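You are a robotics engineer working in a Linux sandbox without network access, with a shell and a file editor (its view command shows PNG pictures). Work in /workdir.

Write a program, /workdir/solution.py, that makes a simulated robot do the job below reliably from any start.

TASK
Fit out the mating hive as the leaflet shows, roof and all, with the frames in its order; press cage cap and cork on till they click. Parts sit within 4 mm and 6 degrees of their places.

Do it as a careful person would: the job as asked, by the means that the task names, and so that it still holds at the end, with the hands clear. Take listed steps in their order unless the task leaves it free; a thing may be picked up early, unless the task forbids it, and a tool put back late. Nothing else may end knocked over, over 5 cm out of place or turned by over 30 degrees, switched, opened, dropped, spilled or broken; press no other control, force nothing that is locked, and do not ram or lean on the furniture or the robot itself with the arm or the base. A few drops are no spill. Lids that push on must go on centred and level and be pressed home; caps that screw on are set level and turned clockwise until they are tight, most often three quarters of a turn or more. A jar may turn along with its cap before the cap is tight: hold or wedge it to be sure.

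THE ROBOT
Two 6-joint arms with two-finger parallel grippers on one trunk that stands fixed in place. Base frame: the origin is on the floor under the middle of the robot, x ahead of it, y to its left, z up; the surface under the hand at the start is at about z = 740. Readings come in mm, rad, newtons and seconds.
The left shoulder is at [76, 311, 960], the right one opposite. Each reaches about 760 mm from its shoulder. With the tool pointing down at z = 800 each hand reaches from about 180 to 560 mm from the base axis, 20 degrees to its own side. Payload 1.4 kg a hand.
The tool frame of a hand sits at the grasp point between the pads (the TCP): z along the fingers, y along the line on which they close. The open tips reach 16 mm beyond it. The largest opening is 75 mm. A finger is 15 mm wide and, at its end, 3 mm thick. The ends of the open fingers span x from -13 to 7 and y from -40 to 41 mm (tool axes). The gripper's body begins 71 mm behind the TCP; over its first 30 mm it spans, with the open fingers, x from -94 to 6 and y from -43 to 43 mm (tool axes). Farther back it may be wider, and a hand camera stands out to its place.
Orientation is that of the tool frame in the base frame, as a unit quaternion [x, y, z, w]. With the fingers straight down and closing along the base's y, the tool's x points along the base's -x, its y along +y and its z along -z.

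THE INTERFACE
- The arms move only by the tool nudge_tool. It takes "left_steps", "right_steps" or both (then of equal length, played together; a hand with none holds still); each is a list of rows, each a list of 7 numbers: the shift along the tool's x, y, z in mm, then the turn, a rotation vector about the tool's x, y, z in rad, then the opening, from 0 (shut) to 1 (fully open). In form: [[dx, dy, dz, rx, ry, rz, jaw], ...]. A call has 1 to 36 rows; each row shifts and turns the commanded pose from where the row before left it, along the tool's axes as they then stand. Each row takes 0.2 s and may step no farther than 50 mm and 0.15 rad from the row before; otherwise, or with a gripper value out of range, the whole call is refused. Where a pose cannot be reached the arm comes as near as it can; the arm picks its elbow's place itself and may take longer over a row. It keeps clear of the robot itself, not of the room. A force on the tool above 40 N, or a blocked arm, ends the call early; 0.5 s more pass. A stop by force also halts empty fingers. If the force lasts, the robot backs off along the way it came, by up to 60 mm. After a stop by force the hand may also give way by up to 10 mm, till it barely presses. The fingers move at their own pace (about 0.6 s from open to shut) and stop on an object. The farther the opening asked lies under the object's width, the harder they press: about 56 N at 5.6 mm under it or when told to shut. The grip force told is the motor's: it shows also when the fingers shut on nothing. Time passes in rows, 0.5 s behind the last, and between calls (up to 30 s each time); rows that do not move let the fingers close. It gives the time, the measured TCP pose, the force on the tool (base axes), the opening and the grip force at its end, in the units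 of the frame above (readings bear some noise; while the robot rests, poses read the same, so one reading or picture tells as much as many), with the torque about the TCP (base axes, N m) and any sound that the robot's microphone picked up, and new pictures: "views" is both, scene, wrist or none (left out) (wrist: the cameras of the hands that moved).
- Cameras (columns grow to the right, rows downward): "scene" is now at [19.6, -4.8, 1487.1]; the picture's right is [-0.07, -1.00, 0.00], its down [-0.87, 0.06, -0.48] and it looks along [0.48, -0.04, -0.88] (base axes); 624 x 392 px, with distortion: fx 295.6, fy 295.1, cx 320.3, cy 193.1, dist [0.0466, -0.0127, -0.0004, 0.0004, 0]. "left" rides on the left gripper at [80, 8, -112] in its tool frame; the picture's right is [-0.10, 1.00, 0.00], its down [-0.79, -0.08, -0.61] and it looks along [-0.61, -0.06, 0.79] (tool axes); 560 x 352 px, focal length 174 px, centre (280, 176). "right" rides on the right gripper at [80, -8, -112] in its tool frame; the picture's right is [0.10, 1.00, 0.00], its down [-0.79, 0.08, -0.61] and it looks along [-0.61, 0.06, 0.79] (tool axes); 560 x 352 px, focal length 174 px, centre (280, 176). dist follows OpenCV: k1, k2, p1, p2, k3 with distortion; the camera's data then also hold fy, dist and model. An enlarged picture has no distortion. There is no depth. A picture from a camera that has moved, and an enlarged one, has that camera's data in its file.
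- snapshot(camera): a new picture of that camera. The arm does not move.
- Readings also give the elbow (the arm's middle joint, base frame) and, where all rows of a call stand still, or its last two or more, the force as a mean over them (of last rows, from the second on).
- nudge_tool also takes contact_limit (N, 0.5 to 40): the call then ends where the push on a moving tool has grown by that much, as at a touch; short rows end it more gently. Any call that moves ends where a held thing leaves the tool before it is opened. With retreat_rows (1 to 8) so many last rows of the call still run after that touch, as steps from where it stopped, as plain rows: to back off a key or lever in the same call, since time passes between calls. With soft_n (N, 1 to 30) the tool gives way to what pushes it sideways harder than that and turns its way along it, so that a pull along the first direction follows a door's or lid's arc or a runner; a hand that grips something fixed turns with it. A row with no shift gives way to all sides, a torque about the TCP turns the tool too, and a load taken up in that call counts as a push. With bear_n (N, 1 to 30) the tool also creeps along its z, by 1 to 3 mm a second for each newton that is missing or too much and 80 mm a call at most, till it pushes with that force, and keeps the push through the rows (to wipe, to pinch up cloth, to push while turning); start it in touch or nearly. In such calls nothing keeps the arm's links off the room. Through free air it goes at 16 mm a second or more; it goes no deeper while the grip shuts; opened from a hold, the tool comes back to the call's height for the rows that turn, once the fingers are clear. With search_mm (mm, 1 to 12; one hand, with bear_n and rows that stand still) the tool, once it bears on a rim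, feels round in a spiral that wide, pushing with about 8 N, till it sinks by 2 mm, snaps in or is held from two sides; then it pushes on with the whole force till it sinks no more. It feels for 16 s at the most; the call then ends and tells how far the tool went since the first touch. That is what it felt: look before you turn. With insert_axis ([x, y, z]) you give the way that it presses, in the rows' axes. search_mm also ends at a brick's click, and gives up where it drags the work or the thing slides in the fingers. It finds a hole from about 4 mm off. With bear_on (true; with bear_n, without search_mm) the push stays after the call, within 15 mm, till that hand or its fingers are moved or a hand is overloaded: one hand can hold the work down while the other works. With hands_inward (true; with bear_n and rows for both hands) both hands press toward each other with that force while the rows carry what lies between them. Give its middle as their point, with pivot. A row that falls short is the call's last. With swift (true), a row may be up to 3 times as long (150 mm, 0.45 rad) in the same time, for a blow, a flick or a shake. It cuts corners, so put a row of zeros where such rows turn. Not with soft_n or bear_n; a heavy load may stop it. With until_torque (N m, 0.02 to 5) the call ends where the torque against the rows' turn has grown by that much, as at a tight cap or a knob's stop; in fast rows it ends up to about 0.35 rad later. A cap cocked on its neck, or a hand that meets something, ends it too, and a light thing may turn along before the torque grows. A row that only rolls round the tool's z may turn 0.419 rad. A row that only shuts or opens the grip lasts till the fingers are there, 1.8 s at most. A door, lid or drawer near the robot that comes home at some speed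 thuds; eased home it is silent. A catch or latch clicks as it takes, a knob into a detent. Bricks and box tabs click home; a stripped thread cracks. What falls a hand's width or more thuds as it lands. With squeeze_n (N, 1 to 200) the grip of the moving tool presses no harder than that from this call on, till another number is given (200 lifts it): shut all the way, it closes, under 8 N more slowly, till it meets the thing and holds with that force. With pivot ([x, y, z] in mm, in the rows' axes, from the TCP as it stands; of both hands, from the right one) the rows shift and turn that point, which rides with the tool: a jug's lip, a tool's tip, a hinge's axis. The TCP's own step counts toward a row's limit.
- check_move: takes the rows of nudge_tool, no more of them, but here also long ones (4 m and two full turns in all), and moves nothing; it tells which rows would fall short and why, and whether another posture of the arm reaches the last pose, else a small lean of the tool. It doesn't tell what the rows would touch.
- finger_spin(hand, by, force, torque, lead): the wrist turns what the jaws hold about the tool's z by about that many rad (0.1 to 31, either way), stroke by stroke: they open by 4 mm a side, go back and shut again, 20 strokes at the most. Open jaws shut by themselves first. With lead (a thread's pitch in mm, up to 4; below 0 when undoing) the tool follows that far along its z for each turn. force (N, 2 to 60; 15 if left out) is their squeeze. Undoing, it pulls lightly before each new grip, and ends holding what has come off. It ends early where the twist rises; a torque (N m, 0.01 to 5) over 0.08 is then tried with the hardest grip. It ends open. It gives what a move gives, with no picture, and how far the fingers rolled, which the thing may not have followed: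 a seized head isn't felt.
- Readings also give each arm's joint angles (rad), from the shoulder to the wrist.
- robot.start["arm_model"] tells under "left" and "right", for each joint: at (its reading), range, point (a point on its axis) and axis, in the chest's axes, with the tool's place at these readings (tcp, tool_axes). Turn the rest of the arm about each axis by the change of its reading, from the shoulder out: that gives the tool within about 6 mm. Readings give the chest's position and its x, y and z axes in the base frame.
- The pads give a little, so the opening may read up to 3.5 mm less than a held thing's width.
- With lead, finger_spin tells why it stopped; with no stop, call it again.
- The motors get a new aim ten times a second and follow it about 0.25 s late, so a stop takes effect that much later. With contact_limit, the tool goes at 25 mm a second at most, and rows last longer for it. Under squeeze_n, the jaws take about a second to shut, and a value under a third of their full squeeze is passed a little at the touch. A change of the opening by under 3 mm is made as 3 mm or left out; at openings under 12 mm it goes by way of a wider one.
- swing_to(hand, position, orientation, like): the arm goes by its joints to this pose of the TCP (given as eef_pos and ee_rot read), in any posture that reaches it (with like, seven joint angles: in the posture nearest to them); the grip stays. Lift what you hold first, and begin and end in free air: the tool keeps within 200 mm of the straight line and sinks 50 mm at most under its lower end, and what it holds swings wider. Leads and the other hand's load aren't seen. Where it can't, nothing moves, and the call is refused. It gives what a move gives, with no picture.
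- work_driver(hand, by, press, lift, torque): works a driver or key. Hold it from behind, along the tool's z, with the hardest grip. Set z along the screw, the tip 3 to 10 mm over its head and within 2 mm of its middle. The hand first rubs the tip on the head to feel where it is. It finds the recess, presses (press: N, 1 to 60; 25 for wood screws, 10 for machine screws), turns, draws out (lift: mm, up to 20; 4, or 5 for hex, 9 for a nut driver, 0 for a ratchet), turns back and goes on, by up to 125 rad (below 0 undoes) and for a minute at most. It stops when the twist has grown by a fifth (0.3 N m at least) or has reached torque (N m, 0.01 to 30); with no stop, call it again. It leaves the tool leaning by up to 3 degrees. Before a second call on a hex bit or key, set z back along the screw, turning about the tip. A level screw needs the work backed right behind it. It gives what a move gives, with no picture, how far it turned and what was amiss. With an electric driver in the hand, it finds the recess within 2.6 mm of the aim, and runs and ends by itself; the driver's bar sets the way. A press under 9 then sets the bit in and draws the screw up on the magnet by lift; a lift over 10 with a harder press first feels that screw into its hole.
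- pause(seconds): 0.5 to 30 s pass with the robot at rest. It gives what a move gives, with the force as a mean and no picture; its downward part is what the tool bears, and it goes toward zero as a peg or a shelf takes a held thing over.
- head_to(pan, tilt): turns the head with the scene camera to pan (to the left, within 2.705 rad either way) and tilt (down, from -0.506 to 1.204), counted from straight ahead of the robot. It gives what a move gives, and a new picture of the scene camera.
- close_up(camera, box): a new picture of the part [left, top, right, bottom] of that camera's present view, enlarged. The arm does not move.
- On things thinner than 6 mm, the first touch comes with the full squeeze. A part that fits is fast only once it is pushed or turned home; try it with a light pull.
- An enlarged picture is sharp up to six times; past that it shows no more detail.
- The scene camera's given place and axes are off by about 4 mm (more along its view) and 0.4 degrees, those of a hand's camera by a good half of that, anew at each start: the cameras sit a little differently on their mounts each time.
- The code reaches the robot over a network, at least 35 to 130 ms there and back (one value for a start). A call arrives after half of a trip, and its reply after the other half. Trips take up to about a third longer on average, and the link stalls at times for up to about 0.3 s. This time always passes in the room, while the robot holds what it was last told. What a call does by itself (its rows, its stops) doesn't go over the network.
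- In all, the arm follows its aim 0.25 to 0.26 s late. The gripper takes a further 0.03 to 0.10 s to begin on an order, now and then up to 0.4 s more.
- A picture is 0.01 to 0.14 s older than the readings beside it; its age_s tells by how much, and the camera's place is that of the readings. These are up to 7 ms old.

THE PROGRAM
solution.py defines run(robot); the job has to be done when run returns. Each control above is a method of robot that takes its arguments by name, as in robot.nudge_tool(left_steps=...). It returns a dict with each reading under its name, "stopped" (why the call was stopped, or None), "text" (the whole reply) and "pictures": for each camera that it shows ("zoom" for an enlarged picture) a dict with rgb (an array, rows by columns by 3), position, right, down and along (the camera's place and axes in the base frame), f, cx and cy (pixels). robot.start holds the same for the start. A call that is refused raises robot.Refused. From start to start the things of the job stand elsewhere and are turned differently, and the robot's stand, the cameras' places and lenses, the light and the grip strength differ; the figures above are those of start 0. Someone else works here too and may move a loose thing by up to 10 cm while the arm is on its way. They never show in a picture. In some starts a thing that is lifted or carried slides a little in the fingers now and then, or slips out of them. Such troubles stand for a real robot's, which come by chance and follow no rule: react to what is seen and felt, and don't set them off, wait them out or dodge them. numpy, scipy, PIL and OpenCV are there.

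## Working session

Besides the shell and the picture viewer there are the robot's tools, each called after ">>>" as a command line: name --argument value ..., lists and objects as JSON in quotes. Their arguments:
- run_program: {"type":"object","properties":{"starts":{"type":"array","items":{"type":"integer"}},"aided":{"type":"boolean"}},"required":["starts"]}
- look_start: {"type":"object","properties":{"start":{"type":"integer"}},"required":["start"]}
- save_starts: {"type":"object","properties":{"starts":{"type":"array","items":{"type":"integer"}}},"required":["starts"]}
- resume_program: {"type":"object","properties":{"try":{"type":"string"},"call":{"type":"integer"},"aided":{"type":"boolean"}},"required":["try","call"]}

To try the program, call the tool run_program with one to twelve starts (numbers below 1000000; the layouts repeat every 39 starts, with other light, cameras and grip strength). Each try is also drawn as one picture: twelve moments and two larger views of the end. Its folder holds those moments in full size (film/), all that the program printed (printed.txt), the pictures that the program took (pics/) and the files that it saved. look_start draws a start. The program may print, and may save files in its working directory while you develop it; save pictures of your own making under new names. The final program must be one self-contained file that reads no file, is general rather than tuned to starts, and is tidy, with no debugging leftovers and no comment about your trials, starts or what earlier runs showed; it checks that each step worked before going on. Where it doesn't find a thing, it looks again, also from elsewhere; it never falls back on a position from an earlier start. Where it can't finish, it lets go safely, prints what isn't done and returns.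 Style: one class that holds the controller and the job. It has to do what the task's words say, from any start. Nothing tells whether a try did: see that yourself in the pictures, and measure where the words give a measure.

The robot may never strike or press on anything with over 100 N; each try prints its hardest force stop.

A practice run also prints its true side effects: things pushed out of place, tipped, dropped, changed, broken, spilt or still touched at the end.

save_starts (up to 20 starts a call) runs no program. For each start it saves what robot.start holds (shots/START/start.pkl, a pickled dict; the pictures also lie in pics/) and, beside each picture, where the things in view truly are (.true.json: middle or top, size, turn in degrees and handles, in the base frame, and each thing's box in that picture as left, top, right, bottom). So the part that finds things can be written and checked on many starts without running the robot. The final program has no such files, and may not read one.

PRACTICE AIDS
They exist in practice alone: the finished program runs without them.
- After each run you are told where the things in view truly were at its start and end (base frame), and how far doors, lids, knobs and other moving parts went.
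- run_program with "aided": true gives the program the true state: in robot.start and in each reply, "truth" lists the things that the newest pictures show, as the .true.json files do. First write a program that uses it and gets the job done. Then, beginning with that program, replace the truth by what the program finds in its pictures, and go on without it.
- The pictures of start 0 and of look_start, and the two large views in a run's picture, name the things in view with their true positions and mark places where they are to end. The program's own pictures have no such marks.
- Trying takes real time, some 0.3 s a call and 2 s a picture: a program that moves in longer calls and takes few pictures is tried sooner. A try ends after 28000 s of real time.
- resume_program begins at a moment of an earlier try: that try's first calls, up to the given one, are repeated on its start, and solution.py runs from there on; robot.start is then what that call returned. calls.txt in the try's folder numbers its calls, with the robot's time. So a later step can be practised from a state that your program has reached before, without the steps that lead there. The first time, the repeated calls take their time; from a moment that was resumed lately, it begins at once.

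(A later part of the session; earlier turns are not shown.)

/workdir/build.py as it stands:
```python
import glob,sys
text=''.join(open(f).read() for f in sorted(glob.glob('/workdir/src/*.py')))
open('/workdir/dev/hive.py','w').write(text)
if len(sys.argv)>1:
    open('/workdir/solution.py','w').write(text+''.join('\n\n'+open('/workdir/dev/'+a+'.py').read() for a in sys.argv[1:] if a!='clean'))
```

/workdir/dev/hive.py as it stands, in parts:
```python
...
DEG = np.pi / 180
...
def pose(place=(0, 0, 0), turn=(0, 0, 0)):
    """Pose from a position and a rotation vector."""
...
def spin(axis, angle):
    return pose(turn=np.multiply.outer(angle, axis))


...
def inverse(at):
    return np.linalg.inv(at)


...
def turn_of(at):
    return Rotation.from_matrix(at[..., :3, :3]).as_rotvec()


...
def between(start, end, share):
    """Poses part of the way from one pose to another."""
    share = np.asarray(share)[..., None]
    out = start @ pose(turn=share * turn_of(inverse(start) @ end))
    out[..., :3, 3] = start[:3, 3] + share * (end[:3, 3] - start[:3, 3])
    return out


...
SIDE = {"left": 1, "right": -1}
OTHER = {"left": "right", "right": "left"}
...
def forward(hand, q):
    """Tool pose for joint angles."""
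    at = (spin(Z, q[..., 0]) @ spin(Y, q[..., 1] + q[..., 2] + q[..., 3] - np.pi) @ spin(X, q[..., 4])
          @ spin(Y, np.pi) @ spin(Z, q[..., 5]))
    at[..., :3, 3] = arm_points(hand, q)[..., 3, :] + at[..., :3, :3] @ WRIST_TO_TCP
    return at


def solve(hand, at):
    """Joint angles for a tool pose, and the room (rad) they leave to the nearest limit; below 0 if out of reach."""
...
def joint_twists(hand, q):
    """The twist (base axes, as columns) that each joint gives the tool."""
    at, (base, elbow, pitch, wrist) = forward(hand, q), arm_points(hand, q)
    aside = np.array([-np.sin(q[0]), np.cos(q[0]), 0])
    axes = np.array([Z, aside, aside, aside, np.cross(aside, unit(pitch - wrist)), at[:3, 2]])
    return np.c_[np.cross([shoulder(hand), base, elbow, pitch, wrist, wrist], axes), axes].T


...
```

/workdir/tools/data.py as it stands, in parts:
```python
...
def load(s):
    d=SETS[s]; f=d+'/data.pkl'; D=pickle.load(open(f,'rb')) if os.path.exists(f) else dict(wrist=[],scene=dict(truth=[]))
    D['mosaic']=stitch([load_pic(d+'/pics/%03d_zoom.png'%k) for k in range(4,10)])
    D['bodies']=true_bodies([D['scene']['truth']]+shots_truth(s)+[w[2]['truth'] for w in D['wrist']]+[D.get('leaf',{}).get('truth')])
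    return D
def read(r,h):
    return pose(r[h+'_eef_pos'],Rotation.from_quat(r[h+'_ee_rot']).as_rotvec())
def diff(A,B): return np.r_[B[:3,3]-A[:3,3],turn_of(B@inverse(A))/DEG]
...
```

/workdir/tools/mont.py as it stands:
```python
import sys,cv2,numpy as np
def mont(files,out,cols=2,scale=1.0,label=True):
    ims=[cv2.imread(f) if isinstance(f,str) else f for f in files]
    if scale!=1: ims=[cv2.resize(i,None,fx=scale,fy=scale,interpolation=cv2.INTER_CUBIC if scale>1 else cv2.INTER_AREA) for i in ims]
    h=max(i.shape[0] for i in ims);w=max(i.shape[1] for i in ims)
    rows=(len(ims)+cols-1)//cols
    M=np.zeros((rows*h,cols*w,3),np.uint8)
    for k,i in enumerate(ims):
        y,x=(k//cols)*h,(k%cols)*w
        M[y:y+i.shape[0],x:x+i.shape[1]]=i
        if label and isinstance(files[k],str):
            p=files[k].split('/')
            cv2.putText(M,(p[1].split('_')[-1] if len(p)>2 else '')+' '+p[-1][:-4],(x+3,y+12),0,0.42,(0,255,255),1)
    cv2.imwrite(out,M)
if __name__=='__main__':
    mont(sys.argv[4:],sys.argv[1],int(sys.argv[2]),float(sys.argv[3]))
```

View /workdir/view/a.png

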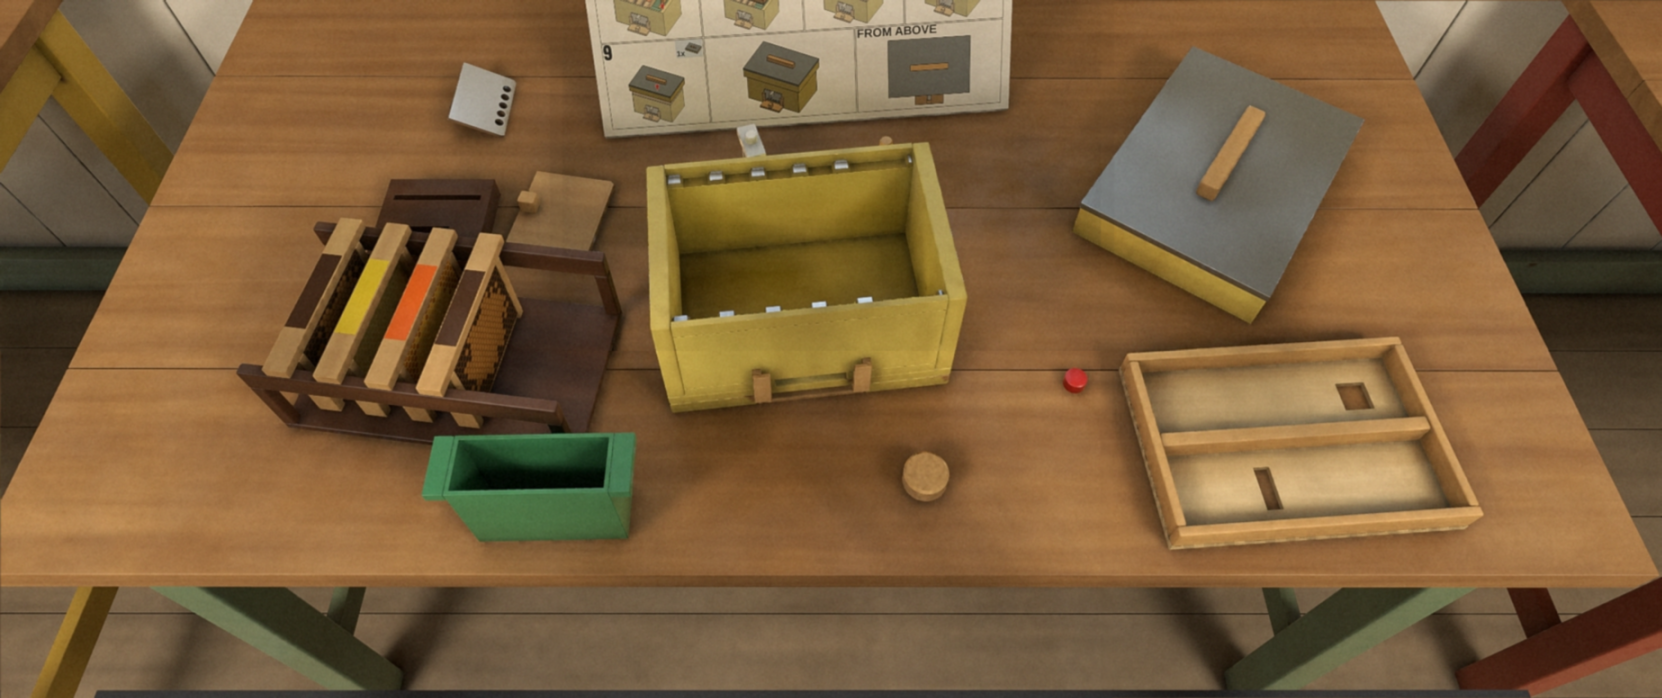

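```bash
cd /workdir && cat runs/012_start0/solution.py | head -60; ls runs/012_start0; head -70 runs/012_start0/printed.txt | cut -c1-170; python3 - <<'E'
import pickle
D=pickle.load(open('runs/013_start0/data.pkl','rb'))
r=D['moves'][2][3]
for k,v in r.items():
    if k not in('pictures','truth'): print(k,v)
print({k:v for k,v in r['pictures']['scene'].items() if k!='rgb'})
E
```

```text
import sys; sys.path.insert(0,'/workdir/dev')
from kin import *
import pickle
np.set_printoptions(precision=2,suppress=True,linewidth=150)
def run(robot):
    log=[]
    try: go(robot,log)
    finally: pickle.dump(log,open('data.pkl','wb'))
def go(robot,log):
    rng=np.random.default_rng(0)
    robot.swing_to(hand='right',position=[130,-560,1000],orientation=[0,1,0,0])
    log.append(robot.head_to(pan=0,tilt=0.95))
    h='left'
    C=pose([420,60,1000],tool(-30,15,0)); r=swing(robot,h,C); q=IK(h,C)[0]
    def to(q2,tag,n=None,tail=0,**kw):
        nonlocal C,q
        n=n or int(min(28,max(1,np.ceil(np.abs(q2-q).max()/0.04)))); R=[]
        for T in FKb(h,np.linspace(q,q2,n+1)[1:]): R+=rows(C,T,1,50,.15); C=T
        r=robot.nudge_tool(**{h+'_steps':R+[[0,0,0,0,0,0,1]]*tail},**kw); q=q2
        log.append((tag,h,q.copy(),r)); return r
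    q0=q.copy()
    for j in range(6):
        e=np.eye(6)[j]
        for s in (1,-1):
            to(q0+s*0.12*e,'out'); to(q0,'back'); to(q0,'rest',tail=3,views='wrist')
        st=0.003 if j<3 else 0.008
        for k in range(14): to(q-st*e,'fine%d'%j)
        to(q0,'back')
    for k in range(60):
        to(q0+rng.uniform(-1,1,6)*[.3,.2,.2,.3,.5,.8]+[0,0,-.15,0,0,0],'rand',tail=0); to(q,'rest',tail=2)
    for amp in (1,1,1,1,1,1):
        qt=q0+rng.uniform(-1,1,6)*0.1; to(qt,'pre')
        A=np.array([.02,.03,.04,.05,.04,.04]); R=[]
        for k in range(10):
            T=FK(h,qt+A*(-1)**k*(1-k/9)); R+=rows(C,T,1,50,.15); C=T
        log.append(('dither',h,qt.copy(),robot.nudge_tool(left_steps=R)))
    robot.swing_to(hand='left',position=[130,560,1000],orientation=[0,1,0,0])
    h='right'
    B=pose([496.5,12.5,740],rot([0,0,1],np.radians(-83)))@pose([0,4.5,0])
    G=pose([111.8,0,118],np.array([[0,1,0],[1,0,0],[0,0,-1.]]).T)
    if not IK(h,B@G)[1]: G=G@pose(R=rot([0,0,1],np.pi))
    C=pose([0,0,80])@B@G; r=swing(robot,h,C)
    def mv(T,jaw,tag,tail=2,**kw):
        nonlocal C
        r=robot.nudge_tool(**{h+'_steps':rows(C,T,jaw,12,0.06)[:32]+[[0,0,0,0,0,0,jaw]]*tail},**kw); C=T
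        print(tag,diff(C,reading(r,h)),r[h+'_contact_force'],r[h+'_ft_torque'],r[h+'_opening'],r['stopped'],[(t['centre'],t['yaw'],t['tilt']) for t in r.get('truth') or [] if t['name']=='hive box'])
        log.append((tag,h,IK(h,C)[0],r)); return r
    mv(B@G,0.8,'down',views='wrist'); mv(B@G,0,'shut',4,views='both')
    B1=pose([-20,-30,0])@B; mv(B1@G,0,'slide',views='both')
    B2=B1@pose(R=rot([0,0,1],-0.25)); mv(B2@G,0,'turn',views='both')
    mv(pose([0,0,30])@B2@G,0,'lift',views='both'); mv(pose([0,0,60])@B2@G,0,'lift',views='both')
    B3=pose([-30,-40,0])@B@pose(R=rot([0,0,1],-0.9)); mv(pose([0,0,60])@B3@G,0,'turn',views='both')
    mv(B3@G,0,'set',views='both'); mv(B3@G,0.7,'open',4); mv(pose([0,0,80])@B3@G,0.7,'up',views='both')
calls.txt
data.pkl
film
film.png
pics
printed.txt
solution.py
Traceback (most recent call last):
  File "solution.py", line 7, in run
    try: go(robot,log)
         ~~^^^^^^^^^^^
  File "solution.py", line 42, in go
    C=pose([0,0,80])@B@G; r=swing(robot,h,C)
                            ~~~~~^^^^^^^^^^^
  File "/workdir/dev/kin.py", line 73, in swing
    return robot.swing_to(hand=h,position=C[:3,3].tolist(),orientation=Rot.from_matrix(C[:3,:3]).as_quat().tolist())
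           ~~~~~~~~~~~~~~^^^^^^^^^^^^^^^^^^^^^^^^^^^^^^^^^^^^^^^^^^^^^^^^^^^^^^^^^^^^^^^^^^^^^^^^^^^^^^^^^^^^^^^^^^^
Refused: it found no way there; nothing moved
stopped None
text time_s: 12.4
left_eef_pos: [132.5, 564.5, 997.7]
left_ee_rot: [-0.005, 1.0, 0.0, -0.001]
left_contact_force: [3.1, 5.5, 2.0]
left_mean force: [2.79, 5.39, 2.03]
left_ft_torque: [0.09, -0.04, 0.06]
left_opening: 74.9
left_finger_force: 0.0
left_joint angles: [-1.157, 0.066, 0.0, 1.686, 1.388, 1.573, -1.147]
left_elbow: [75.0, 334.9, 1223.3]
right_eef_pos: [509.6, -106.0, 864.3]
right_ee_rot: [-0.056, 0.976, 0.032, 0.208]
right_contact_force: [9.9, 9.5, 0.9]
right_mean force: [10.32, 9.38, 1.64]
right_ft_torque: [-0.42, -0.11, -0.29]
right_opening: 14.8
right_finger_force: 56.4
right_joint angles: [0.41, 0.684, 0.0, 1.381, 0.66, 1.653, 0.279]
right_elbow: [231.0, -225.1, 1164.8]
right joints allow a turn about the tool's z of: [1.745, -2.269]
chest position: [0.0, 0.2, 959.9]
chest axes: [[1.0, 0.0, 0.0], [0.0, 1.0, -0.0001], [0.0, 0.0001, 1.0]]
head pan, tilt: [0.002, 0.948]
time_s 12.4
left_eef_pos [132.5, 564.5, 997.7]
left_ee_rot [-0.005, 1.0, 0.0, -0.001]
left_contact_force [3.1, 5.5, 2.0]
left_mean force [2.79, 5.39, 2.03]
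left_ft_torque [0.09, -0.04, 0.06]
left_opening 74.9
left_finger_force 0.0
left_joint angles [-1.157, 0.066, 0.0, 1.686, 1.388, 1.573, -1.147]
left_elbow [75.0, 334.9, 1223.3]
right_eef_pos [509.6, -106.0, 864.3]
right_ee_rot [-0.056, 0.976, 0.032, 0.208]
right_contact_force [9.9, 9.5, 0.9]
right_mean force [10.32, 9.38, 1.64]
right_ft_torque [-0.42, -0.11, -0.29]
right_opening 14.8
right_finger_force 56.4
right_joint angles [0.41, 0.684, 0.0, 1.381, 0.66, 1.653, 0.279]
right_elbow [231.0, -225.1, 1164.8]
right joints allow a turn about the tool's z of [1.745, -2.269]
chest position [0.0, 0.2, 959.9]
chest axes [[1.0, 0.0, 0.0], [0.0, 1.0, -0.0001], [0.0, 0.0001, 1.0]]
head pan, tilt [0.002, 0.948]
{'position': array([2.7500e+01, 2.0000e-01, 1.4955e+03]), 'right': array([ 1.1e-03, -1.0e+00,  1.0e-04]), 'down': array([-0.8123, -0.001 , -0.5833]), 'along': array([ 5.833e-01,  6.000e-04, -8.123e-01]), 'f': 295.6, 'cx': 320.3, 'cy': 193.1, 'fy': 295.1, 'dist': array([ 0.0466, -0.0127, -0.0004,  0.0004,  0.    ]), 'model': 'radial', 'age_s': 0.106}
```

```bash
cd /workdir && cat > tools/fr3.py <<'E'
from data import *
L=pickle.load(open('/workdir/runs/012_start0/data.pkl','rb'))[1:]
def joints(r,h):
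    q=r[h+'_joint angles']; s=SIDE[h]
    return np.array([-s*q[0],q[1],q[3],q[4],s*(q[5]-np.pi/2),-s*q[6]])
A=[];prev=None
for tag,h,c,r in L:
    q=joints(r,h); T=forward(h,q); F=np.array(r.get(h+'_mean force',r[h+'_contact_force'])); M=np.array(r[h+'_ft_torque'])*1000
    tau=joint_twists(h,q).T@np.r_[F,M+np.cross(T[:3,3],F)]/1000
    A.append((tag,c,q,tau,diff(T,read(r,h))))
print('fk-read',np.std([a[4] for a in A],0),np.mean([a[4] for a in A],0))
for tags in (('rand',),('rest',)):
  S=[a for a in A if a[0] in tags]
  p=np.array([a[1]-a[2] for a in S])/DEG; t=np.array([a[3] for a in S])
  for j in range(6):
    k,b=np.polyfit(p[:,j],t[:,j],1); print(tags,j,'k %.2f b %.2f corr %.2f resid %.2f'%(k,b,np.corrcoef(p[:,j],t[:,j])[0,1],np.std(t[:,j]-k*p[:,j]-b)), 'p+',p[p[:,j]>0,j].mean().round(2),p[p[:,j]>0,j].std().round(2),'p-',p[p[:,j]<0,j].mean().round(2),p[p[:,j]<0,j].std().round(2))
for j in range(6):
    S=[a for a in A if a[0]=='fine%d'%j]; print(j,np.array([(a[1][j]-a[2][j])/DEG for a in S]),'\n  ',np.diff([a[2][j]/DEG for a in S]))
S=[a for a in A if a[0]=='dither']; print(np.array([(a[1]-a[2])/DEG for a in S]))
import PIL.Image,PIL.ImageDraw
im=np.full((500,1500,3),255,np.uint8)
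R=[i for i,a in enumerate(A) if a[0]=='rand']
for j in range(6):
    for i in R:
        dc=(A[i][1]-A[i-1][2])[j]/DEG; p=(A[i][1]-A[i][2])[j]/DEG; p2=(A[i+1][1]-A[i+1][2])[j]/DEG
        x=int(250+500*(j%3)+np.sign(dc)*np.sqrt(abs(dc))*25); y=int(125+250*(j//3)-p*45)
        cv2.circle(im,(x,y),2,(0,0,255),-1); cv2.circle(im,(x,int(125+250*(j//3)-p2*45)),2,(255,0,0),-1)
    for k in (-2,-1,0,1,2): cv2.line(im,(500*(j%3)+20,125+250*(j//3)+45*k),(500*(j%3)+480,125+250*(j//3)+45*k),(200,200,200))
cv2.imwrite('/workdir/view/a.png',im)
E
cd tools && python3 fr3.py
```

```text
fk-read [0.24 0.27 0.34 0.06 0.07 0.07] [-0.03 -0.02  0.08 -0.   -0.01 -0.01]
('rand',) 0 k -0.27 b 0.09 corr -0.17 resid 0.56 p+ 0.48 0.28 p- -0.21 0.14
('rand',) 1 k 0.23 b -0.88 corr 0.41 resid 1.07 p+ 3.7 1.99 p- -0.36 0.22
('rand',) 2 k -0.15 b -0.98 corr -0.27 resid 1.98 p+ 0.48 0.0 p- -5.51 3.73
('rand',) 3 k 0.07 b -0.49 corr 0.08 resid 1.85 p+ 5.58 2.19 p- nan nan
('rand',) 4 k -0.07 b 0.05 corr -0.56 resid 0.17 p+ 1.73 1.12 p- -1.15 0.77
('rand',) 5 k -0.06 b -0.26 corr -0.46 resid 0.17 p+ 1.27 0.0 p- -3.34 1.37
('rest',) 0 k -0.31 b 0.07 corr -0.22 resid 0.47 p+ 0.44 0.26 p- -0.14 0.12
('rest',) 1 k 0.14 b -0.45 corr 0.28 resid 1.09 p+ 3.21 2.07 p- -0.73 0.66
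('rest',) 2 k -0.09 b -0.57 corr -0.19 resid 1.90 p+ 0.26 0.19 p- -4.85 3.77
('rest',) 3 k -0.03 b 0.07 corr -0.05 resid 1.72 p+ 4.83 2.62 p- -0.46 0.0
('rest',) 4 k -0.07 b 0.04 corr -0.57 resid 0.15 p+ 1.44 1.03 p- -0.93 0.78
('rest',) 5 k -0.03 b -0.12 corr -0.21 resid 0.18 p+ 0.6 0.15 p- -2.88 1.43
0 [-0.06 -0.12 -0.23 -0.29 -0.46 -0.52 -0.52 -0.46 -0.52 -0.52 -0.58 -0.46 -0.41 -0.52] 
   [-0.11 -0.06 -0.11  0.   -0.11 -0.17 -0.23 -0.11 -0.17 -0.11 -0.29 -0.23 -0.06]
1 [ 0.81  0.64  0.47  0.29  0.12 -0.05 -0.22 -0.39 -0.56 -0.74 -0.79 -0.97 -1.14 -1.31] 
   [ 0.    0.    0.    0.    0.    0.    0.    0.    0.   -0.11  0.    0.    0.  ]
2 [ 0.01 -0.05 -0.33 -0.56 -0.16 -0.33 -0.62 -0.79 -0.96 -1.02 -1.08 -1.19 -1.37 -1.14] 
   [-0.11  0.11  0.06 -0.57  0.    0.11  0.    0.   -0.11 -0.11 -0.06  0.   -0.4 ]
3 [ 0.57  0.11 -0.34 -0.69 -0.69 -0.23 -0.4  -0.63 -0.29 -0.46 -0.69 -0.46 -0.52 -0.69] 
   [ 0.    0.   -0.11 -0.46 -0.92 -0.29 -0.23 -0.8  -0.29 -0.23 -0.69 -0.4  -0.29]
4 [ 0.71  0.26 -0.03 -0.6  -0.83 -1.18 -1.18 -1.12 -0.95 -0.95 -0.89 -0.95 -0.89 -0.89] 
   [ 0.   -0.17  0.11 -0.23 -0.11 -0.46 -0.52 -0.63 -0.46 -0.52 -0.4  -0.52 -0.46]
5 [-0.02 -0.36 -0.76 -1.22 -1.16 -1.11 -1.11 -0.82 -1.22 -1.16 -1.11 -0.88 -0.93 -1.16] 
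   [-0.11 -0.06  0.   -0.52 -0.52 -0.46 -0.74 -0.06 -0.52 -0.52 -0.69 -0.4  -0.23]
[[ 0.7   2.36 -3.75  5.63 -0.11 -4.28]
 [ 0.51  2.66 -4.74  6.33 -0.18 -4.78]
 [ 0.82  3.03 -5.16  5.91 -1.2  -4.57]
 [ 0.85  4.55 -7.78  8.01  0.43 -4.51]
 [ 0.65  2.61 -3.47  5.75 -0.16 -4.59]
 [ 0.59  1.76 -2.21  5.59 -0.86 -4.44]]/workdir/tools/fr3.py:16: RuntimeWarning: Mean of empty slice.
  k,b=np.polyfit(p[:,j],t[:,j],1); print(tags,j,'k %.2f b %.2f corr %.2f resid %.2f'%(k,b,np.corrcoef(p[:,j],t[:,j])[0,1],np.std(t[:,j]-k*p[:,j]-b)), 'p+',p[p[:,j]>0,j].mean().round(2),p[p[:,j]>0,j].std().round(2),'p-',p[p[:,j]<0,j].mean().round(2),p[p[:,j]<0,j].std().round(2))
numpy/_core/_methods.py:144: RuntimeWarning: invalid value encountered in scalar divide
  ret = ret.dtype.type(ret / rcount)
numpy/_core/_methods.py:222: RuntimeWarning: Degrees of freedom <= 0 for slice
  ret = _var(a, axis=axis, dtype=dtype, out=out, ddof=ddof,
numpy/_core/_methods.py:180: RuntimeWarning: invalid value encountered in divide
  arrmean = um.true_divide(arrmean, div, out=arrmean,
numpy/_core/_methods.py:214: RuntimeWarning: invalid value encountered in scalar divide
  ret = ret.dtype.type(ret / rcount)
```

View /workdir/view/a.png

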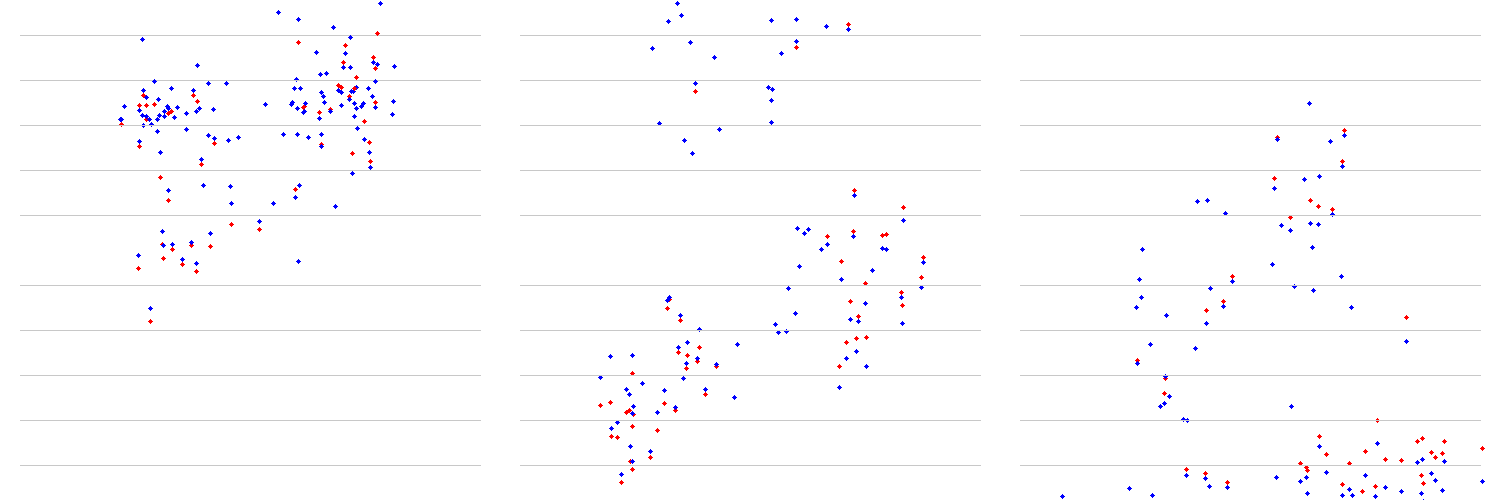

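```bash
cd /workdir/tools && cat >> fr3.py <<'E'
print('early')
S=[a for a in A if a[0] not in('rand','dither','pre')][:126]
p=np.array([a[1]-a[2] for a in S])/DEG; t=np.array([a[3] for a in S])
for j in range(6):
    k,b=np.polyfit(p[:,j],t[:,j],1); print(j,'k %.2f b %.2f corr %.2f resid %.2f sd p %.2f'%(k,b,np.corrcoef(p[:,j],t[:,j])[0,1],np.std(t[:,j]-k*p[:,j]-b),p[:,j].std()))
for a in A[21:42]: print(a[0],(a[1]-a[2])/DEG,a[3])
E
python3 fr3.py 2>/dev/null | sed -n '/early/,$p'
```

```text
early
0 k -0.62 b -0.07 corr -0.49 resid 0.23 sd p 0.21
1 k 0.12 b -0.01 corr 0.08 resid 0.84 sd p 0.56
2 k -0.68 b -0.19 corr -0.25 resid 1.36 sd p 0.51
3 k -0.08 b 0.37 corr -0.04 resid 1.12 sd p 0.52
4 k -0.04 b -0.05 corr -0.20 resid 0.11 sd p 0.55
5 k -0.09 b -0.01 corr -0.52 resid 0.05 sd p 0.37
out [ 0.28  1.9  -1.02  0.92  0.66 -0.36] [-0.6  -1.01 -0.69 -0.09 -0.27 -0.01]
back [ 0.28 -1.83  0.01  0.34  0.54 -0.36] [-0.11  1.16  0.48 -0.29 -0.1   0.08]
rest [ 0.28 -1.83  0.01  0.34  0.54 -0.36] [-0.4   0.78 -0.24 -0.9  -0.18  0.02]
out [ 0.28 -1.19  0.58 -0.17  0.54 -0.25] [-0.29 -1.47 -2.61 -2.08 -0.15  0.02]
back [ 0.28  0.98 -0.11  0.23  0.54 -0.36] [-0.33 -0.52 -0.01  0.37 -0.18 -0.02]
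rest [ 0.28  0.98 -0.11  0.23  0.54 -0.36] [-0.27 -0.46  0.07  0.43 -0.16  0.  ]
fine1 [ 0.28  0.81 -0.11  0.23  0.54 -0.36] [-0.05  0.8   1.34  1.04 -0.1  -0.01]
fine1 [ 0.28  0.64 -0.11  0.23  0.54 -0.36] [-0.3  -0.14  0.39  0.58 -0.19 -0.01]
fine1 [ 0.28  0.47 -0.11  0.23  0.54 -0.36] [0.07 0.05 0.76 0.85 0.01 0.06]
fine1 [ 0.28  0.29 -0.11  0.11  0.54 -0.36] [-0.41 -1.31 -1.93 -1.34 -0.21 -0.05]
fine1 [ 0.28  0.12 -0.22  0.11  0.54 -0.36] [-0.12 -0.39 -1.   -0.92 -0.08 -0.03]
fine1 [ 0.28 -0.05 -0.22  0.11  0.54 -0.36] [-0.05  0.43  0.38  0.13 -0.12  0.01]
fine1 [ 0.28 -0.22 -0.11  0.11  0.54 -0.36] [-0.13 -0.86 -1.4  -1.06 -0.13 -0.05]
fine1 [ 0.28 -0.39 -0.22  0.11  0.54 -0.36] [-0.35  0.16  0.04 -0.1  -0.19  0.  ]
fine1 [ 0.22 -0.56 -0.11  0.11  0.54 -0.36] [ 0.32 -0.17 -0.4  -0.38  0.1   0.05]
fine1 [ 0.28 -0.74 -0.11  0.11  0.54 -0.36] [ 0.03 -0.92 -2.15 -1.89 -0.04  0.01]
fine1 [ 0.28 -0.79 -0.11  0.11  0.54 -0.36] [-0.06 -0.19 -0.88 -0.95 -0.09  0.01]
fine1 [ 0.28 -0.97 -0.11  0.11  0.54 -0.36] [-0.26  0.56  0.01 -0.42 -0.13  0.02]
fine1 [ 0.22 -1.14 -0.11  0.11  0.54 -0.36] [-0.43  1.13  1.08  0.46 -0.22 -0.  ]
fine1 [ 0.22 -1.31  0.01  0.06  0.54 -0.36] [-0.01 -1.06 -3.08 -2.93 -0.07  0.  ]
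back [ 0.28  0.98 -0.28  0.23  0.54 -0.36] [-0.6   0.01  0.59  0.71 -0.29 -0.04]
```

```bash
cd /workdir && cat > dev/exp_ctl.py <<'E'
import pickle
def joints_of(reply, hand):
    q, side = reply[hand + "_joint angles"], SIDE[hand]
    return np.array([-side * q[0], q[1], q[3], q[4], side * (q[5] - np.pi / 2), -side * q[6]])
def rows_through(poses, jaw):
    rows = []
    for start, end in zip(poses, poses[1:]):
        step = inverse(start) @ end
        count = int(max(np.linalg.norm(step[:3, 3]) / 48, np.linalg.norm(turn_of(step)) / 0.145)) + 1
        marks = between(start, end, np.arange(count + 1) / count)
        steps = inverse(marks[:-1]) @ marks[1:]
        rows += np.c_[steps[:, :3, 3], turn_of(steps), np.full(count, jaw)].tolist()
    return rows
def run(robot):
    log=[]
    try: go(robot,log)
    finally: pickle.dump(log,open('data.pkl','wb'))
def go(robot,log):
    rng=np.random.default_rng(int(robot.start['left_eef_pos'][1]*10))
    h='left' if rng.random()<.5 else 'right'; S=SIDE[h]; st=Record()
    robot.swing_to(hand=OTHER[h],position=[130,-560*S,1000],orientation=[0,1,0,0])
    def got(tag,r,goal): 
        st.q=joints_of(r,h); log.append((tag,h,st.c.copy(),st.q.copy(),goal,r['time_s'],r['stopped'],r[h+'_contact_force'],r['text'][:r['text'].find('time_s')]))
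    def sync(c,tag='sync'):
        T=forward(h,c); r=robot.swing_to(hand=h,position=T[:3,3].tolist(),orientation=Rotation.from_matrix(T[:3,:3]).as_quat().tolist()); st.c=c.copy(); got(tag,r,c)
    def send(aims,tag,goal,tail=0):
        R=rows_through(forward(h,np.array([st.c,*aims])),1)+[[0]*6+[1]]*tail
        r=getattr(robot,'nudge_tool')(**{h+'_steps':R}); st.c=np.array(aims[-1]); got(tag,r,goal)
    def target():
        while True:
            p=np.array([rng.uniform(330,600),S*rng.uniform(-60,380),rng.uniform(1000,1040)]); az=np.arctan2(p[1]-300*S,p[0]-60)
            T=pose(p)@spin(Z,az+rng.uniform(-.4,.4))@spin(Y,np.pi-rng.uniform(0,55)*DEG)@spin(Z,rng.uniform(-.8,.8))
            q,room=solve(h,np.array([T,pose([0,0,-60])@T]))
            if room.min()>0.15: return T,q[0]
    T,q0=target(); sync(q0)
    lag=[]
    for s in (1,-1,1,-1):
        c=q0+s*0.05*np.array([1,1,-1,-1,1,1]); send(np.linspace(st.c,c,5)[1:],'wiggle',c); lag.append(s*(st.c-st.q)*[1,1,-1,-1,1,1])
    d=np.mean(lag,0); print(h,'slack',np.round(np.array(lag)/DEG,2))
    def follow(path,tag,tiny=0.0012,pre=True,tail=0):
        lead=st.c-st.q; before=st.q; aims=[]
        for i,q in enumerate(path):
            step=q-before; new=np.where(abs(step)>tiny,np.sign(step)*d,lead*0.5)
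            if i==0 and pre: aims.append(before+0.7*new)
            lead=new; aims.append(q+lead); before=q
        send(aims,tag,path[-1],tail)
    def fix(goal,tag,n):
        for k in range(n):
            e=goal-st.q; p=st.c-st.q
            lead=np.where(abs(e)>0.0012,np.where(p*np.sign(e)>0.5*d,p,np.sign(e)*d*0.75),0.7*p)
            c=np.where(abs(e)>0.0012,goal,st.q)+lead
            send([0.5*(st.c+c),c],tag+str(k),goal)
    for k in range(16):
        T,q=target(); n=int(np.clip(abs(q-st.q).max()/0.09,3,16)); u=np.linspace(0,1,n+1)[1:]; u=u*u*(3-2*u)
        follow(st.q+u[:,None]*(q-st.q),'far',tiny=1e-4,pre=False); fix(q,'a',3)
        P=solve(h,pose(np.outer([10,22,34,44,50],-Z))@T)[0]; follow(P,'down',tiny=3e-4); fix(P[-1],'b',3)
        P=solve(h,pose(np.outer([53,56,59],-Z))@T)[0]; follow(P,'last',tiny=3e-4,pre=False)
        send([st.c],'rest',P[-1],1)
        if k%2: sync(st.c)
E
python3 build.py exp_ctl
```

```text
(no output)
```

>>> run_program --starts '[0,1,2,3]'

```text
start 0: the program ran to its end; ended at 213 s after 174 calls; force stops 0; side effects: none; picture: runs/014_start0/film.png
truly, at the start (base frame, mm): hive box middle [496.0, 12.0, 807.0], turned -83.0 degrees; landing board middle [617.0, 245.0, 753.0], turned 170.0 degrees; mouse guard middle [760.0, 351.0, 745.0], turned -179.0 degrees; foundation frame middle [457.0, 357.0, 797.0], turned -97.0 degrees; brood frame middle [447.0, 278.0, 797.0], turned -97.0 degrees; brood frame middle [462.0, 397.0, 797.0], turned -97.0 degrees; honey frame middle [452.0, 317.0, 797.0], turned -97.0 degrees; frame feeder middle [321.0, 204.0, 787.0], turned 1.0 degrees; feeder float middle [642.0, -65.0, 782.0], turned 1.0 degrees; crown board middle [378.0, -388.0,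 755.0], turned -86.0 degrees; queen cage middle [659.0, 61.0, 776.0], turned 108.0 degrees; hive roof middle [653.0, -393.0, 773.0], turned -35.0 degrees; cage cap middle [436.0, -223.0, 746.0], turned 62.0 degrees; feed cork middle [345.0, -88.0, 752.0], turned -13.0 degrees; frame rack middle [451.0, 307.0, 787.0], turned -97.0 degrees; parts block middle [600.0, 360.0, 752.0], turned -90.0 degrees
truly, at the end (base frame, mm): hive box middle [496.0, 12.0, 807.0], turned -83.0 degrees; landing board middle [617.0, 245.0, 753.0], turned 170.0 degrees; mouse guard middle [760.0, 351.0, 745.0], turned -179.0 degrees; foundation frame middle [457.0, 357.0, 797.0], turned -97.0 degrees; brood frame middle [447.0, 278.0, 797.0], turned -97.0 degrees; brood frame middle [462.0, 397.0, 797.0], turned -97.0 degrees; honey frame middle [452.0, 317.0, 797.0], turned -97.0 degrees; frame feeder middle [321.0, 204.0, 787.0], turned 1.0 degrees; feeder float middle [642.0, -65.0, 782.0], turned 1.0 degrees; crown board middle [378.0, -388.0, 755.0], turned -86.0 degrees; queen cage middle [659.0, 61.0, 776.0], turned 108.0 degrees; hive roof middle [653.0, -393.0, 773.0], turned -35.0 degrees; cage cap middle [436.0, -223.0, 746.0], turned 62.0 degrees; feed cork middle [345.0, -88.0, 752.0], turned -13.0 degrees
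right slack [[0.49 1.18 1.53 0.96 0.56 0.82]
 [0.37 1.4  1.1  0.98 1.04 1.18]
 [0.26 1.18 1.13 1.65 0.79 0.99]
 [0.26 1.   0.47 1.39 1.04 1.13]]

start 1: the program ran to its end; ended at 229 s after 174 calls; force stops 0; side effects: none; picture: runs/014_start1/film.png
truly, at the start (base frame, mm): hive box middle [578.0, -44.0, 807.0], turned -88.0 degrees; foundation frame middle [537.0, 336.0, 797.0], turned -89.0 degrees; brood frame middle [538.0, 256.0, 797.0], turned -89.0 degrees; brood frame middle [536.0, 376.0, 797.0], turned -89.0 degrees; honey frame middle [537.0, 296.0, 797.0], turned -89.0 degrees; frame feeder middle [539.0, 201.0, 797.0], turned -89.0 degrees; feeder float middle [434.0, -20.0, 782.0], turned 6.0 degrees; crown board middle [479.0, -369.0, 755.0], turned -89.0 degrees; queen cage middle [796.0, 139.0, 776.0], turned 23.0 degrees; hive roof middle [708.0, -384.0, 773.0], turned -97.0 degrees; cage cap middle [380.0, 52.0, 746.0], turned 176.0 degrees; feed cork middle [442.0, -187.0, 752.0], turned -63.0 degrees; frame rack middle [538.0, 286.0, 787.0], turned -89.0 degrees
truly, at the end (base frame, mm): hive box middle [578.0, -44.0, 807.0], turned -88.0 degrees; foundation frame middle [537.0, 336.0, 797.0], turned -89.0 degrees; brood frame middle [538.0, 256.0, 797.0], turned -89.0 degrees; brood frame middle [536.0, 376.0, 797.0], turned -89.0 degrees; honey frame middle [537.0, 296.0, 797.0], turned -89.0 degrees; frame feeder middle [539.0, 201.0, 797.0], turned -89.0 degrees; feeder float middle [434.0, -20.0, 782.0], turned 6.0 degrees; crown board middle [479.0, -369.0, 755.0], turned -89.0 degrees; queen cage middle [796.0, 139.0, 776.0], turned 23.0 degrees; hive roof middle [708.0, -384.0, 773.0],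 turned -97.0 degrees; cage cap middle [380.0, 52.0, 746.0], turned 176.0 degrees; feed cork middle [442.0, -187.0, 752.0], turned -63.0 degrees; frame rack middle [538.0, 286.0, 787.0], turned -89.0 degrees
right slack [[0.29 0.8  1.39 1.52 0.84 0.82]
 [0.51 0.86 0.96 1.29 0.88 1.24]
 [0.29 0.57 1.16 1.34 0.84 1.22]
 [0.4  0.92 0.73 1.29 0.99 1.13]]

start 2: the program ran to its end; ended at 207 s after 174 calls; force stops 0; side effects: none; picture: runs/014_start2/film.png
truly, at the start (base frame, mm): hive box middle [469.0, -38.0, 807.0], turned -89.0 degrees; landing board middle [561.0, 196.0, 753.0], turned -91.0 degrees; foundation frame middle [375.0, 308.0, 797.0], turned -95.0 degrees; brood frame middle [368.0, 228.0, 797.0], turned -95.0 degrees; brood frame middle [378.0, 348.0, 797.0], turned -95.0 degrees; honey frame middle [371.0, 268.0, 797.0], turned -95.0 degrees; frame feeder middle [363.0, 173.0, 797.0], turned -95.0 degrees; feeder float middle [319.0, 37.0, 782.0], turned 6.0 degrees; crown board middle [380.0, -362.0, 755.0], turned -91.0 degrees; queen cage middle [749.0, 131.0, 776.0], turned 101.0 degrees; hive roof middle [619.0, -341.0, 773.0], turned 93.0 degrees; feed cork middle [329.0, -109.0, 752.0], turned -165.0 degrees; frame rack middle [370.0, 258.0, 787.0], turned -95.0 degrees; parts block middle [600.0, 310.0, 752.0], turned -90.0 degrees
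truly, at the end (base frame, mm): hive box middle [469.0, -38.0, 807.0], turned -89.0 degrees; landing board middle [561.0, 196.0, 753.0], turned -91.0 degrees; foundation frame middle [375.0, 308.0, 797.0], turned -95.0 degrees; brood frame middle [368.0, 228.0, 797.0], turned -95.0 degrees; brood frame middle [378.0, 348.0, 797.0], turned -95.0 degrees; honey frame middle [371.0, 268.0, 797.0], turned -95.0 degrees; frame feeder middle [363.0, 173.0, 797.0], turned -95.0 degrees; feeder float middle [319.0, 37.0, 782.0], turned 6.0 degrees; crown board middle [380.0, -362.0, 755.0], turned -91.0 degrees; queen cage middle [749.0, 131.0, 776.0], turned 101.0 degrees; hive roof middle [619.0, -341.0, 773.0], turned 93.0 degrees; feed cork middle [329.0, -109.0, 752.0], turned -165.0 degrees; frame rack middle [370.0, 258.0, 787.0], turned -95.0 degrees; leaflet middle [851.0, -173.0, 873.0], turned -86.0 degrees; parts block middle [600.0, 310.0, 752.0], turned -90.0 degrees
left slack [[0.72 0.79 1.34 1.33 0.75 1.02]
 [0.31 0.76 0.84 1.08 1.03 0.69]
 [0.72 0.96 1.23 1.5  0.75 1.25]
 [1.06 1.16 1.24 0.9  0.4  1.15]]

start 3: the program ran to its end; ended at 217 s after 174 calls; force stops 0; side effects: none; picture: runs/014_start3/film.png
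truly, at the start (base frame, mm): hive box middle [470.0, -21.0, 807.0], turned -21.0 degrees; landing board middle [550.0, 191.0, 753.0], turned 42.0 degrees; mouse guard middle [459.0, 441.0, 745.0], turned -176.0 degrees; foundation frame middle [290.0, 347.0, 797.0], turned -88.0 degrees; brood frame middle [292.0, 267.0, 797.0], turned -88.0 degrees; brood frame middle [289.0, 387.0, 797.0], turned -88.0 degrees; honey frame middle [291.0, 307.0, 797.0], turned -88.0 degrees; frame feeder middle [430.0, 514.0, 787.0], turned -85.0 degrees; feeder float middle [240.0, 89.0, 782.0], turned 17.0 degrees; crown board middle [302.0, -318.0, 755.0], turned -93.0 degrees; queen cage middle [648.0, 346.0, 776.0], turned 92.0 degrees; hive roof middle [506.0, -317.0, 773.0], turned -93.0 degrees; cage cap middle [261.0, -38.0, 746.0], turned 111.0 degrees; feed cork middle [254.0, -89.0, 752.0], turned -164.0 degrees; frame rack middle [292.0, 297.0, 787.0], turned -88.0 degrees; parts block middle [500.0, 360.0, 752.0], turned -90.0 degrees
truly, at the end (base frame, mm): hive box middle [470.0, -21.0, 807.0], turned -21.0 degrees; landing board middle [550.0, 191.0, 753.0], turned 42.0 degrees; mouse guard middle [459.0, 441.0, 745.0], turned -176.0 degrees; foundation frame middle [290.0, 347.0, 797.0], turned -88.0 degrees; brood frame middle [292.0, 267.0, 797.0], turned -88.0 degrees; brood frame middle [289.0, 387.0, 797.0], turned -88.0 degrees; honey frame middle [291.0, 307.0, 797.0], turned -88.0 degrees; frame feeder middle [430.0, 514.0, 787.0], turned -85.0 degrees; feeder float middle [240.0, 89.0, 782.0], turned 17.0 degrees; crown board middle [302.0, -318.0, 755.0], turned -93.0 degrees; queen cage middle [648.0, 346.0, 776.0], turned 92.0 degrees;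 hive roof middle [506.0, -317.0, 773.0], turned -93.0 degrees; cage cap middle [261.0, -38.0, 746.0], turned 111.0 degrees; feed cork middle [254.0, -89.0, 752.0], turned -164.0 degrees; leaflet middle [745.0, 76.0, 873.0], turned -88.0 degrees; frame rack middle [292.0, 297.0, 787.0], turned -88.0 degrees
right slack [[0.3  0.96 1.45 0.9  0.77 0.64]
 [0.44 1.21 0.67 1.28 1.12 0.9 ]
 [0.13 1.19 1.56 1.01 1.11 0.82]
 [0.33 0.81 0.39 1.22 1.12 1.08]]
```

```bash
cd /workdir/tools && cat > fr4.py <<'E'
from data import *
from collections import defaultdict
E=defaultdict(list);J=defaultdict(list);DT=defaultdict(list)
for d in sorted(glob.glob('/workdir/runs/014_*')):
    L=pickle.load(open(d+'/data.pkl','rb')); t0=0
    for tag,h,c,q,g,t,stop,F,txt in L:
        E[tag].append(diff(forward(h,g),forward(h,q))); J[tag].append((q-g)/DEG); DT[tag].append(t-t0); t0=t
        if stop or txt: print(tag,stop,txt[:150])
for k in E:
    e=np.array(E[k]); print(k.ljust(6),'xy med %.1f p90 %.1f z %.1f rot %.2f'%(*np.percentile(np.linalg.norm(e[:,:2],axis=1),[50,90]),e[:,2].std(),np.linalg.norm(e[:,3:],axis=1).mean()),'j mean',np.mean(J[k],0),'sd',np.std(J[k],0),'dt %.2f'%np.mean(DT[k]))
L=pickle.load(open('/workdir/runs/014_start1/data.pkl','rb'))
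for a,b in zip(L[15:50],L[16:]): print(b[0].ljust(5),'err',(b[3]-b[4])/DEG,'lag',(b[2]-b[3])/DEG,'dc',(b[2]-a[2])/DEG if b[0][0] in 'abr' else '')
E
python3 fr4.py
```

```text
sync   xy med 1.1 p90 5.5 z 6.9 rot 1.18 j mean [-0.01 -0.6  -0.77  1.27  0.21 -0.04] sd [0.14 0.59 0.51 0.78 0.56 0.97] dt 0.97
wiggle xy med 11.5 p90 12.2 z 4.6 rot 1.98 j mean [0.03 0.03 0.27 0.05 0.08 0.06] sd [0.48 1.01 1.1  1.25 0.9  1.02] dt 1.41
far    xy med 2.1 p90 4.5 z 3.1 rot 0.63 j mean [ 0.   -0.08  0.16 -0.05 -0.02  0.05] sd [0.25 0.43 0.39 0.39 0.34 0.34] dt 2.67
a0     xy med 1.7 p90 3.8 z 2.2 rot 0.72 j mean [ 0.02  0.06 -0.02  0.21 -0.01 -0.03] sd [0.14 0.23 0.35 0.49 0.33 0.45] dt 1.00
a1     xy med 1.2 p90 2.1 z 1.7 rot 0.38 j mean [-0.04  0.06 -0.05  0.05  0.01 -0.03] sd [0.12 0.21 0.28 0.29 0.15 0.15] dt 1.00
a2     xy med 1.1 p90 2.0 z 1.6 rot 0.35 j mean [ 0.04  0.04  0.08 -0.06 -0.02  0.04] sd [0.13 0.15 0.23 0.26 0.15 0.15] dt 1.00
down   xy med 1.6 p90 2.7 z 3.0 rot 0.74 j mean [ 0.02  0.32  0.14  0.25 -0.    0.05] sd [0.1  0.43 0.28 0.26 0.12 0.12] dt 1.79
b0     xy med 1.2 p90 2.0 z 2.2 rot 0.36 j mean [ 0.02  0.09  0.2  -0.43  0.02  0.02] sd [0.09 0.22 0.2  0.18 0.09 0.08] dt 1.00
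b1     xy med 1.2 p90 1.8 z 1.8 rot 0.31 j mean [-0.01  0.01  0.11 -0.14 -0.01 -0.04] sd [0.13 0.18 0.19 0.24 0.1  0.1 ] dt 1.00
b2     xy med 1.2 p90 2.0 z 1.5 rot 0.32 j mean [ 0.    0.03  0.01  0.18  0.02 -0.02] sd [0.1  0.13 0.21 0.18 0.09 0.06] dt 0.99
last   xy med 1.0 p90 1.9 z 1.7 rot 0.31 j mean [ 0.03  0.04  0.13  0.04 -0.02  0.03] sd [0.1  0.25 0.27 0.26 0.08 0.08] dt 1.19
rest   xy med 0.9 p90 1.6 z 1.6 rot 0.25 j mean [ 0.02  0.05  0.19 -0.18 -0.02  0.02] sd [0.11 0.24 0.25 0.27 0.08 0.09] dt 0.99
a0    err [ 0.06  0.16  0.19  0.15 -0.09  0.3 ] lag [-0.3  -1.17  0.56 -1.17  0.75 -1.13] dc [ 0.13 -0.22 -0.31 -2.38  1.55 -1.93]
a1    err [ 0.06  0.16  0.08 -0.02  0.09 -0.33] lag [-0.21 -1.33 -0.87 -1.15  0.66 -0.8 ] dc [ 0.09 -0.16 -1.54 -0.15  0.09 -0.3 ]
a2    err [ 0.06 -0.07  0.08 -0.14 -0.09  0.07] lag [-0.15 -1.26 -0.95 -0.69 -0.58  0.75] dc [ 0.06 -0.16 -0.08  0.35 -1.42  1.96]
down  err [ 0.17  0.59 -0.05  0.48  0.2   0.02] lag [-0.2  -1.38  1.11 -1.84 -0.15 -0.09] dc 
b0    err [ 0.06 -0.04 -0.05 -0.61 -0.03  0.02] lag [-0.25 -1.34  0.78 -1.23 -0.64 -0.06] dc [-0.17 -0.59 -0.33 -0.48 -0.72  0.03]
b1    err [ 0.17 -0.04 -0.05 -0.09 -0.09  0.02] lag [-0.29 -0.94  0.54  1.11 -0.39 -0.04] dc [ 0.08  0.4  -0.23  2.86  0.19  0.02]
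b2    err [ 0.   -0.04 -0.05  0.48  0.09  0.02] lag [-0.29 -0.66  0.38  0.64  0.58 -0.03] dc [-0.17  0.28 -0.16  0.09  1.14  0.01]
last  err [ 0.17 -0.05  0.09 -0.05 -0.09  0.02] lag [-0.21  0.25  0.97 -1.31 -0.14 -0.02] dc 
rest  err [ 0.17  0.07  0.09 -0.28 -0.09  0.02] lag [-0.21  0.13  0.97 -1.08 -0.14 -0.02] dc [0. 0. 0. 0. 0. 0.]
sync  err [ 0.21 -0.13 -0.85  1.08  0.14  0.02] lag [-0.21  0.13  0.85 -1.08 -0.14 -0.02] dc 
far   err [-0.04 -0.09 -0.22  0.59  0.3   0.25] lag [ 0.41  0.88 -0.84  0.77  0.58 -1.35] dc 
a0    err [ 0.07 -0.09  0.07  0.13  0.13 -0.44] lag [ 0.17  0.97  0.73 -1.15 -0.8  -0.92] dc [-0.12  0.09  1.85 -2.38 -1.55 -0.25]
a1    err [-0.15  0.08  0.07 -0.27 -0.21  0.14] lag [-0.12  0.89  0.51 -0.89 -0.59  0.69] dc [-0.53  0.09 -0.22 -0.13 -0.13  2.18]
a2    err [ 0.07  0.02  0.18  0.02 -0.1   0.14] lag [ 0.2  -0.61  0.24  1.    0.76 -0.96] dc [ 0.56 -1.56 -0.15  2.18  1.46 -1.65]
down  err [-0.04  0.73  0.29 -0.    0.13  0.02] lag [ 0.02 -1.52  0.77 -1.36 -0.08 -0.09] dc 
b0    err [ 0.07  0.16  0.24 -0.52 -0.1   0.14] lag [-0.1  -1.68 -1.03 -0.44 -0.57 -0.18] dc [-0.   -0.73 -1.85  0.41 -0.72  0.03]
b1    err [-0.15 -0.24  0.12 -0.12  0.19 -0.04] lag [-0.12 -1.45 -1.15  1.14  0.48 -0.79] dc [-0.25 -0.16 -0.24  1.97  1.33 -0.79]
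b2    err [ 0.07 -0.12 -0.17  0.28  0.13 -0.15] lag [ 0.2   0.72 -0.99  0.85 -0.8  -0.44] dc [ 0.56  2.28 -0.12  0.12 -1.33  0.24]
last  err [-0.04 -0.12  0.19 -0.13 -0.1  -0.04] lag [-0.05  0.32  0.87 -1.23 -0.12  0.31] dc 
rest  err [-0.04 -0.12  0.19 -0.25 -0.1  -0.04] lag [-0.05  0.32  0.87 -1.11 -0.12  0.31] dc [0. 0. 0. 0. 0. 0.]
far   err [ 0.31  0.03 -0.89  0.77  0.29  0.3 ] lag [ 0.06  0.75 -0.17 -2.13 -1.18  0.8 ] dc 
a0    err [ 0.14 -0.08 -0.04 -1.   -0.4   0.07] lag [-0.42  0.64  0.83 -1.13 -0.78 -0.9 ] dc [-0.65 -0.23  1.85 -0.77 -0.29 -1.93]
a1    err [-0.09  0.03 -0.04 -0.43  0.   -0.1 ] lag [-0.32  0.61  0.58  1.45  0.66 -0.8 ] dc [-0.14  0.08 -0.25  3.15  1.84 -0.07]
a2    err [ 0.14 -0.08  0.08  0.31  0.12 -0.04] lag [0.14 0.54 0.29 1.14 0.35 0.87] dc [ 0.69 -0.18 -0.17  0.43 -0.2   1.73]
down  err [ 0.02 -0.3   0.19  0.08  0.    0.07] lag [-0.04  1.09  0.87 -1.44 -0.06 -0.01] dc 
b0    err [ 0.14 -0.19  0.13 -0.72  0.   -0.04] lag [-0.15  1.28 -0.93 -0.72 -0.04 -0.79] dc [ 0.01  0.3  -1.85 -0.08  0.02 -0.9 ]
b1    err [ 0.02 -0.19  0.13 -0.61  0.   -0.21] lag [-0.3   1.46 -1.06  1.63 -0.03 -0.38] dc [-0.27  0.19 -0.13  2.46  0.01  0.24]
b2    err [0.02 0.33 0.13 0.48 0.   0.07] lag [-0.21  1.14 -1.19  1.15 -0.02  0.75] dc [ 0.09  0.19 -0.13  0.61  0.01  1.42]
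last  err [ 0.02 -0.06  0.12 -0.15  0.   -0.04] lag [-0.11  0.85  0.94 -1.21 -0.01 -0.24] dc 
rest  err [ 0.02  0.06  0.12 -0.27  0.   -0.04] lag [-0.11  0.73  0.94 -1.09 -0.01 -0.24] dc [0. 0. 0. 0. 0. 0.]
sync  err [ 0.11 -0.73 -0.82  0.98  0.01  0.24] lag [-0.11  0.73  0.82 -0.98 -0.01 -0.24] dc 
far   err [-0.31  0.54  0.4  -0.35 -0.   -0.17] lag [-0.06 -1.32  0.66  1.71  0.89 -0.94] dc 
a0    err [-0.14  0.19  0.51  0.57  0.4   0.01] lag [ 0.42 -1.51 -1.31  1.14  0.22  0.82] dc [ 0.65 -0.54 -1.85  0.35 -0.27  1.93]
a1    err [-0.02  0.02 -0.23  0.28  0.28  0.12] lag [ 0.44 -1.53 -1.07 -1.3  -0.95  0.46] dc [ 0.14 -0.19 -0.51 -2.73 -1.29 -0.25]
a2    err [-0.02 -0.1  -0.12 -0.23 -0.23 -0.11] lag [ 0.31 -0.96  0.91 -1.07 -0.72 -0.72] dc [-0.13  0.46  2.1  -0.28 -0.28 -1.41]
```

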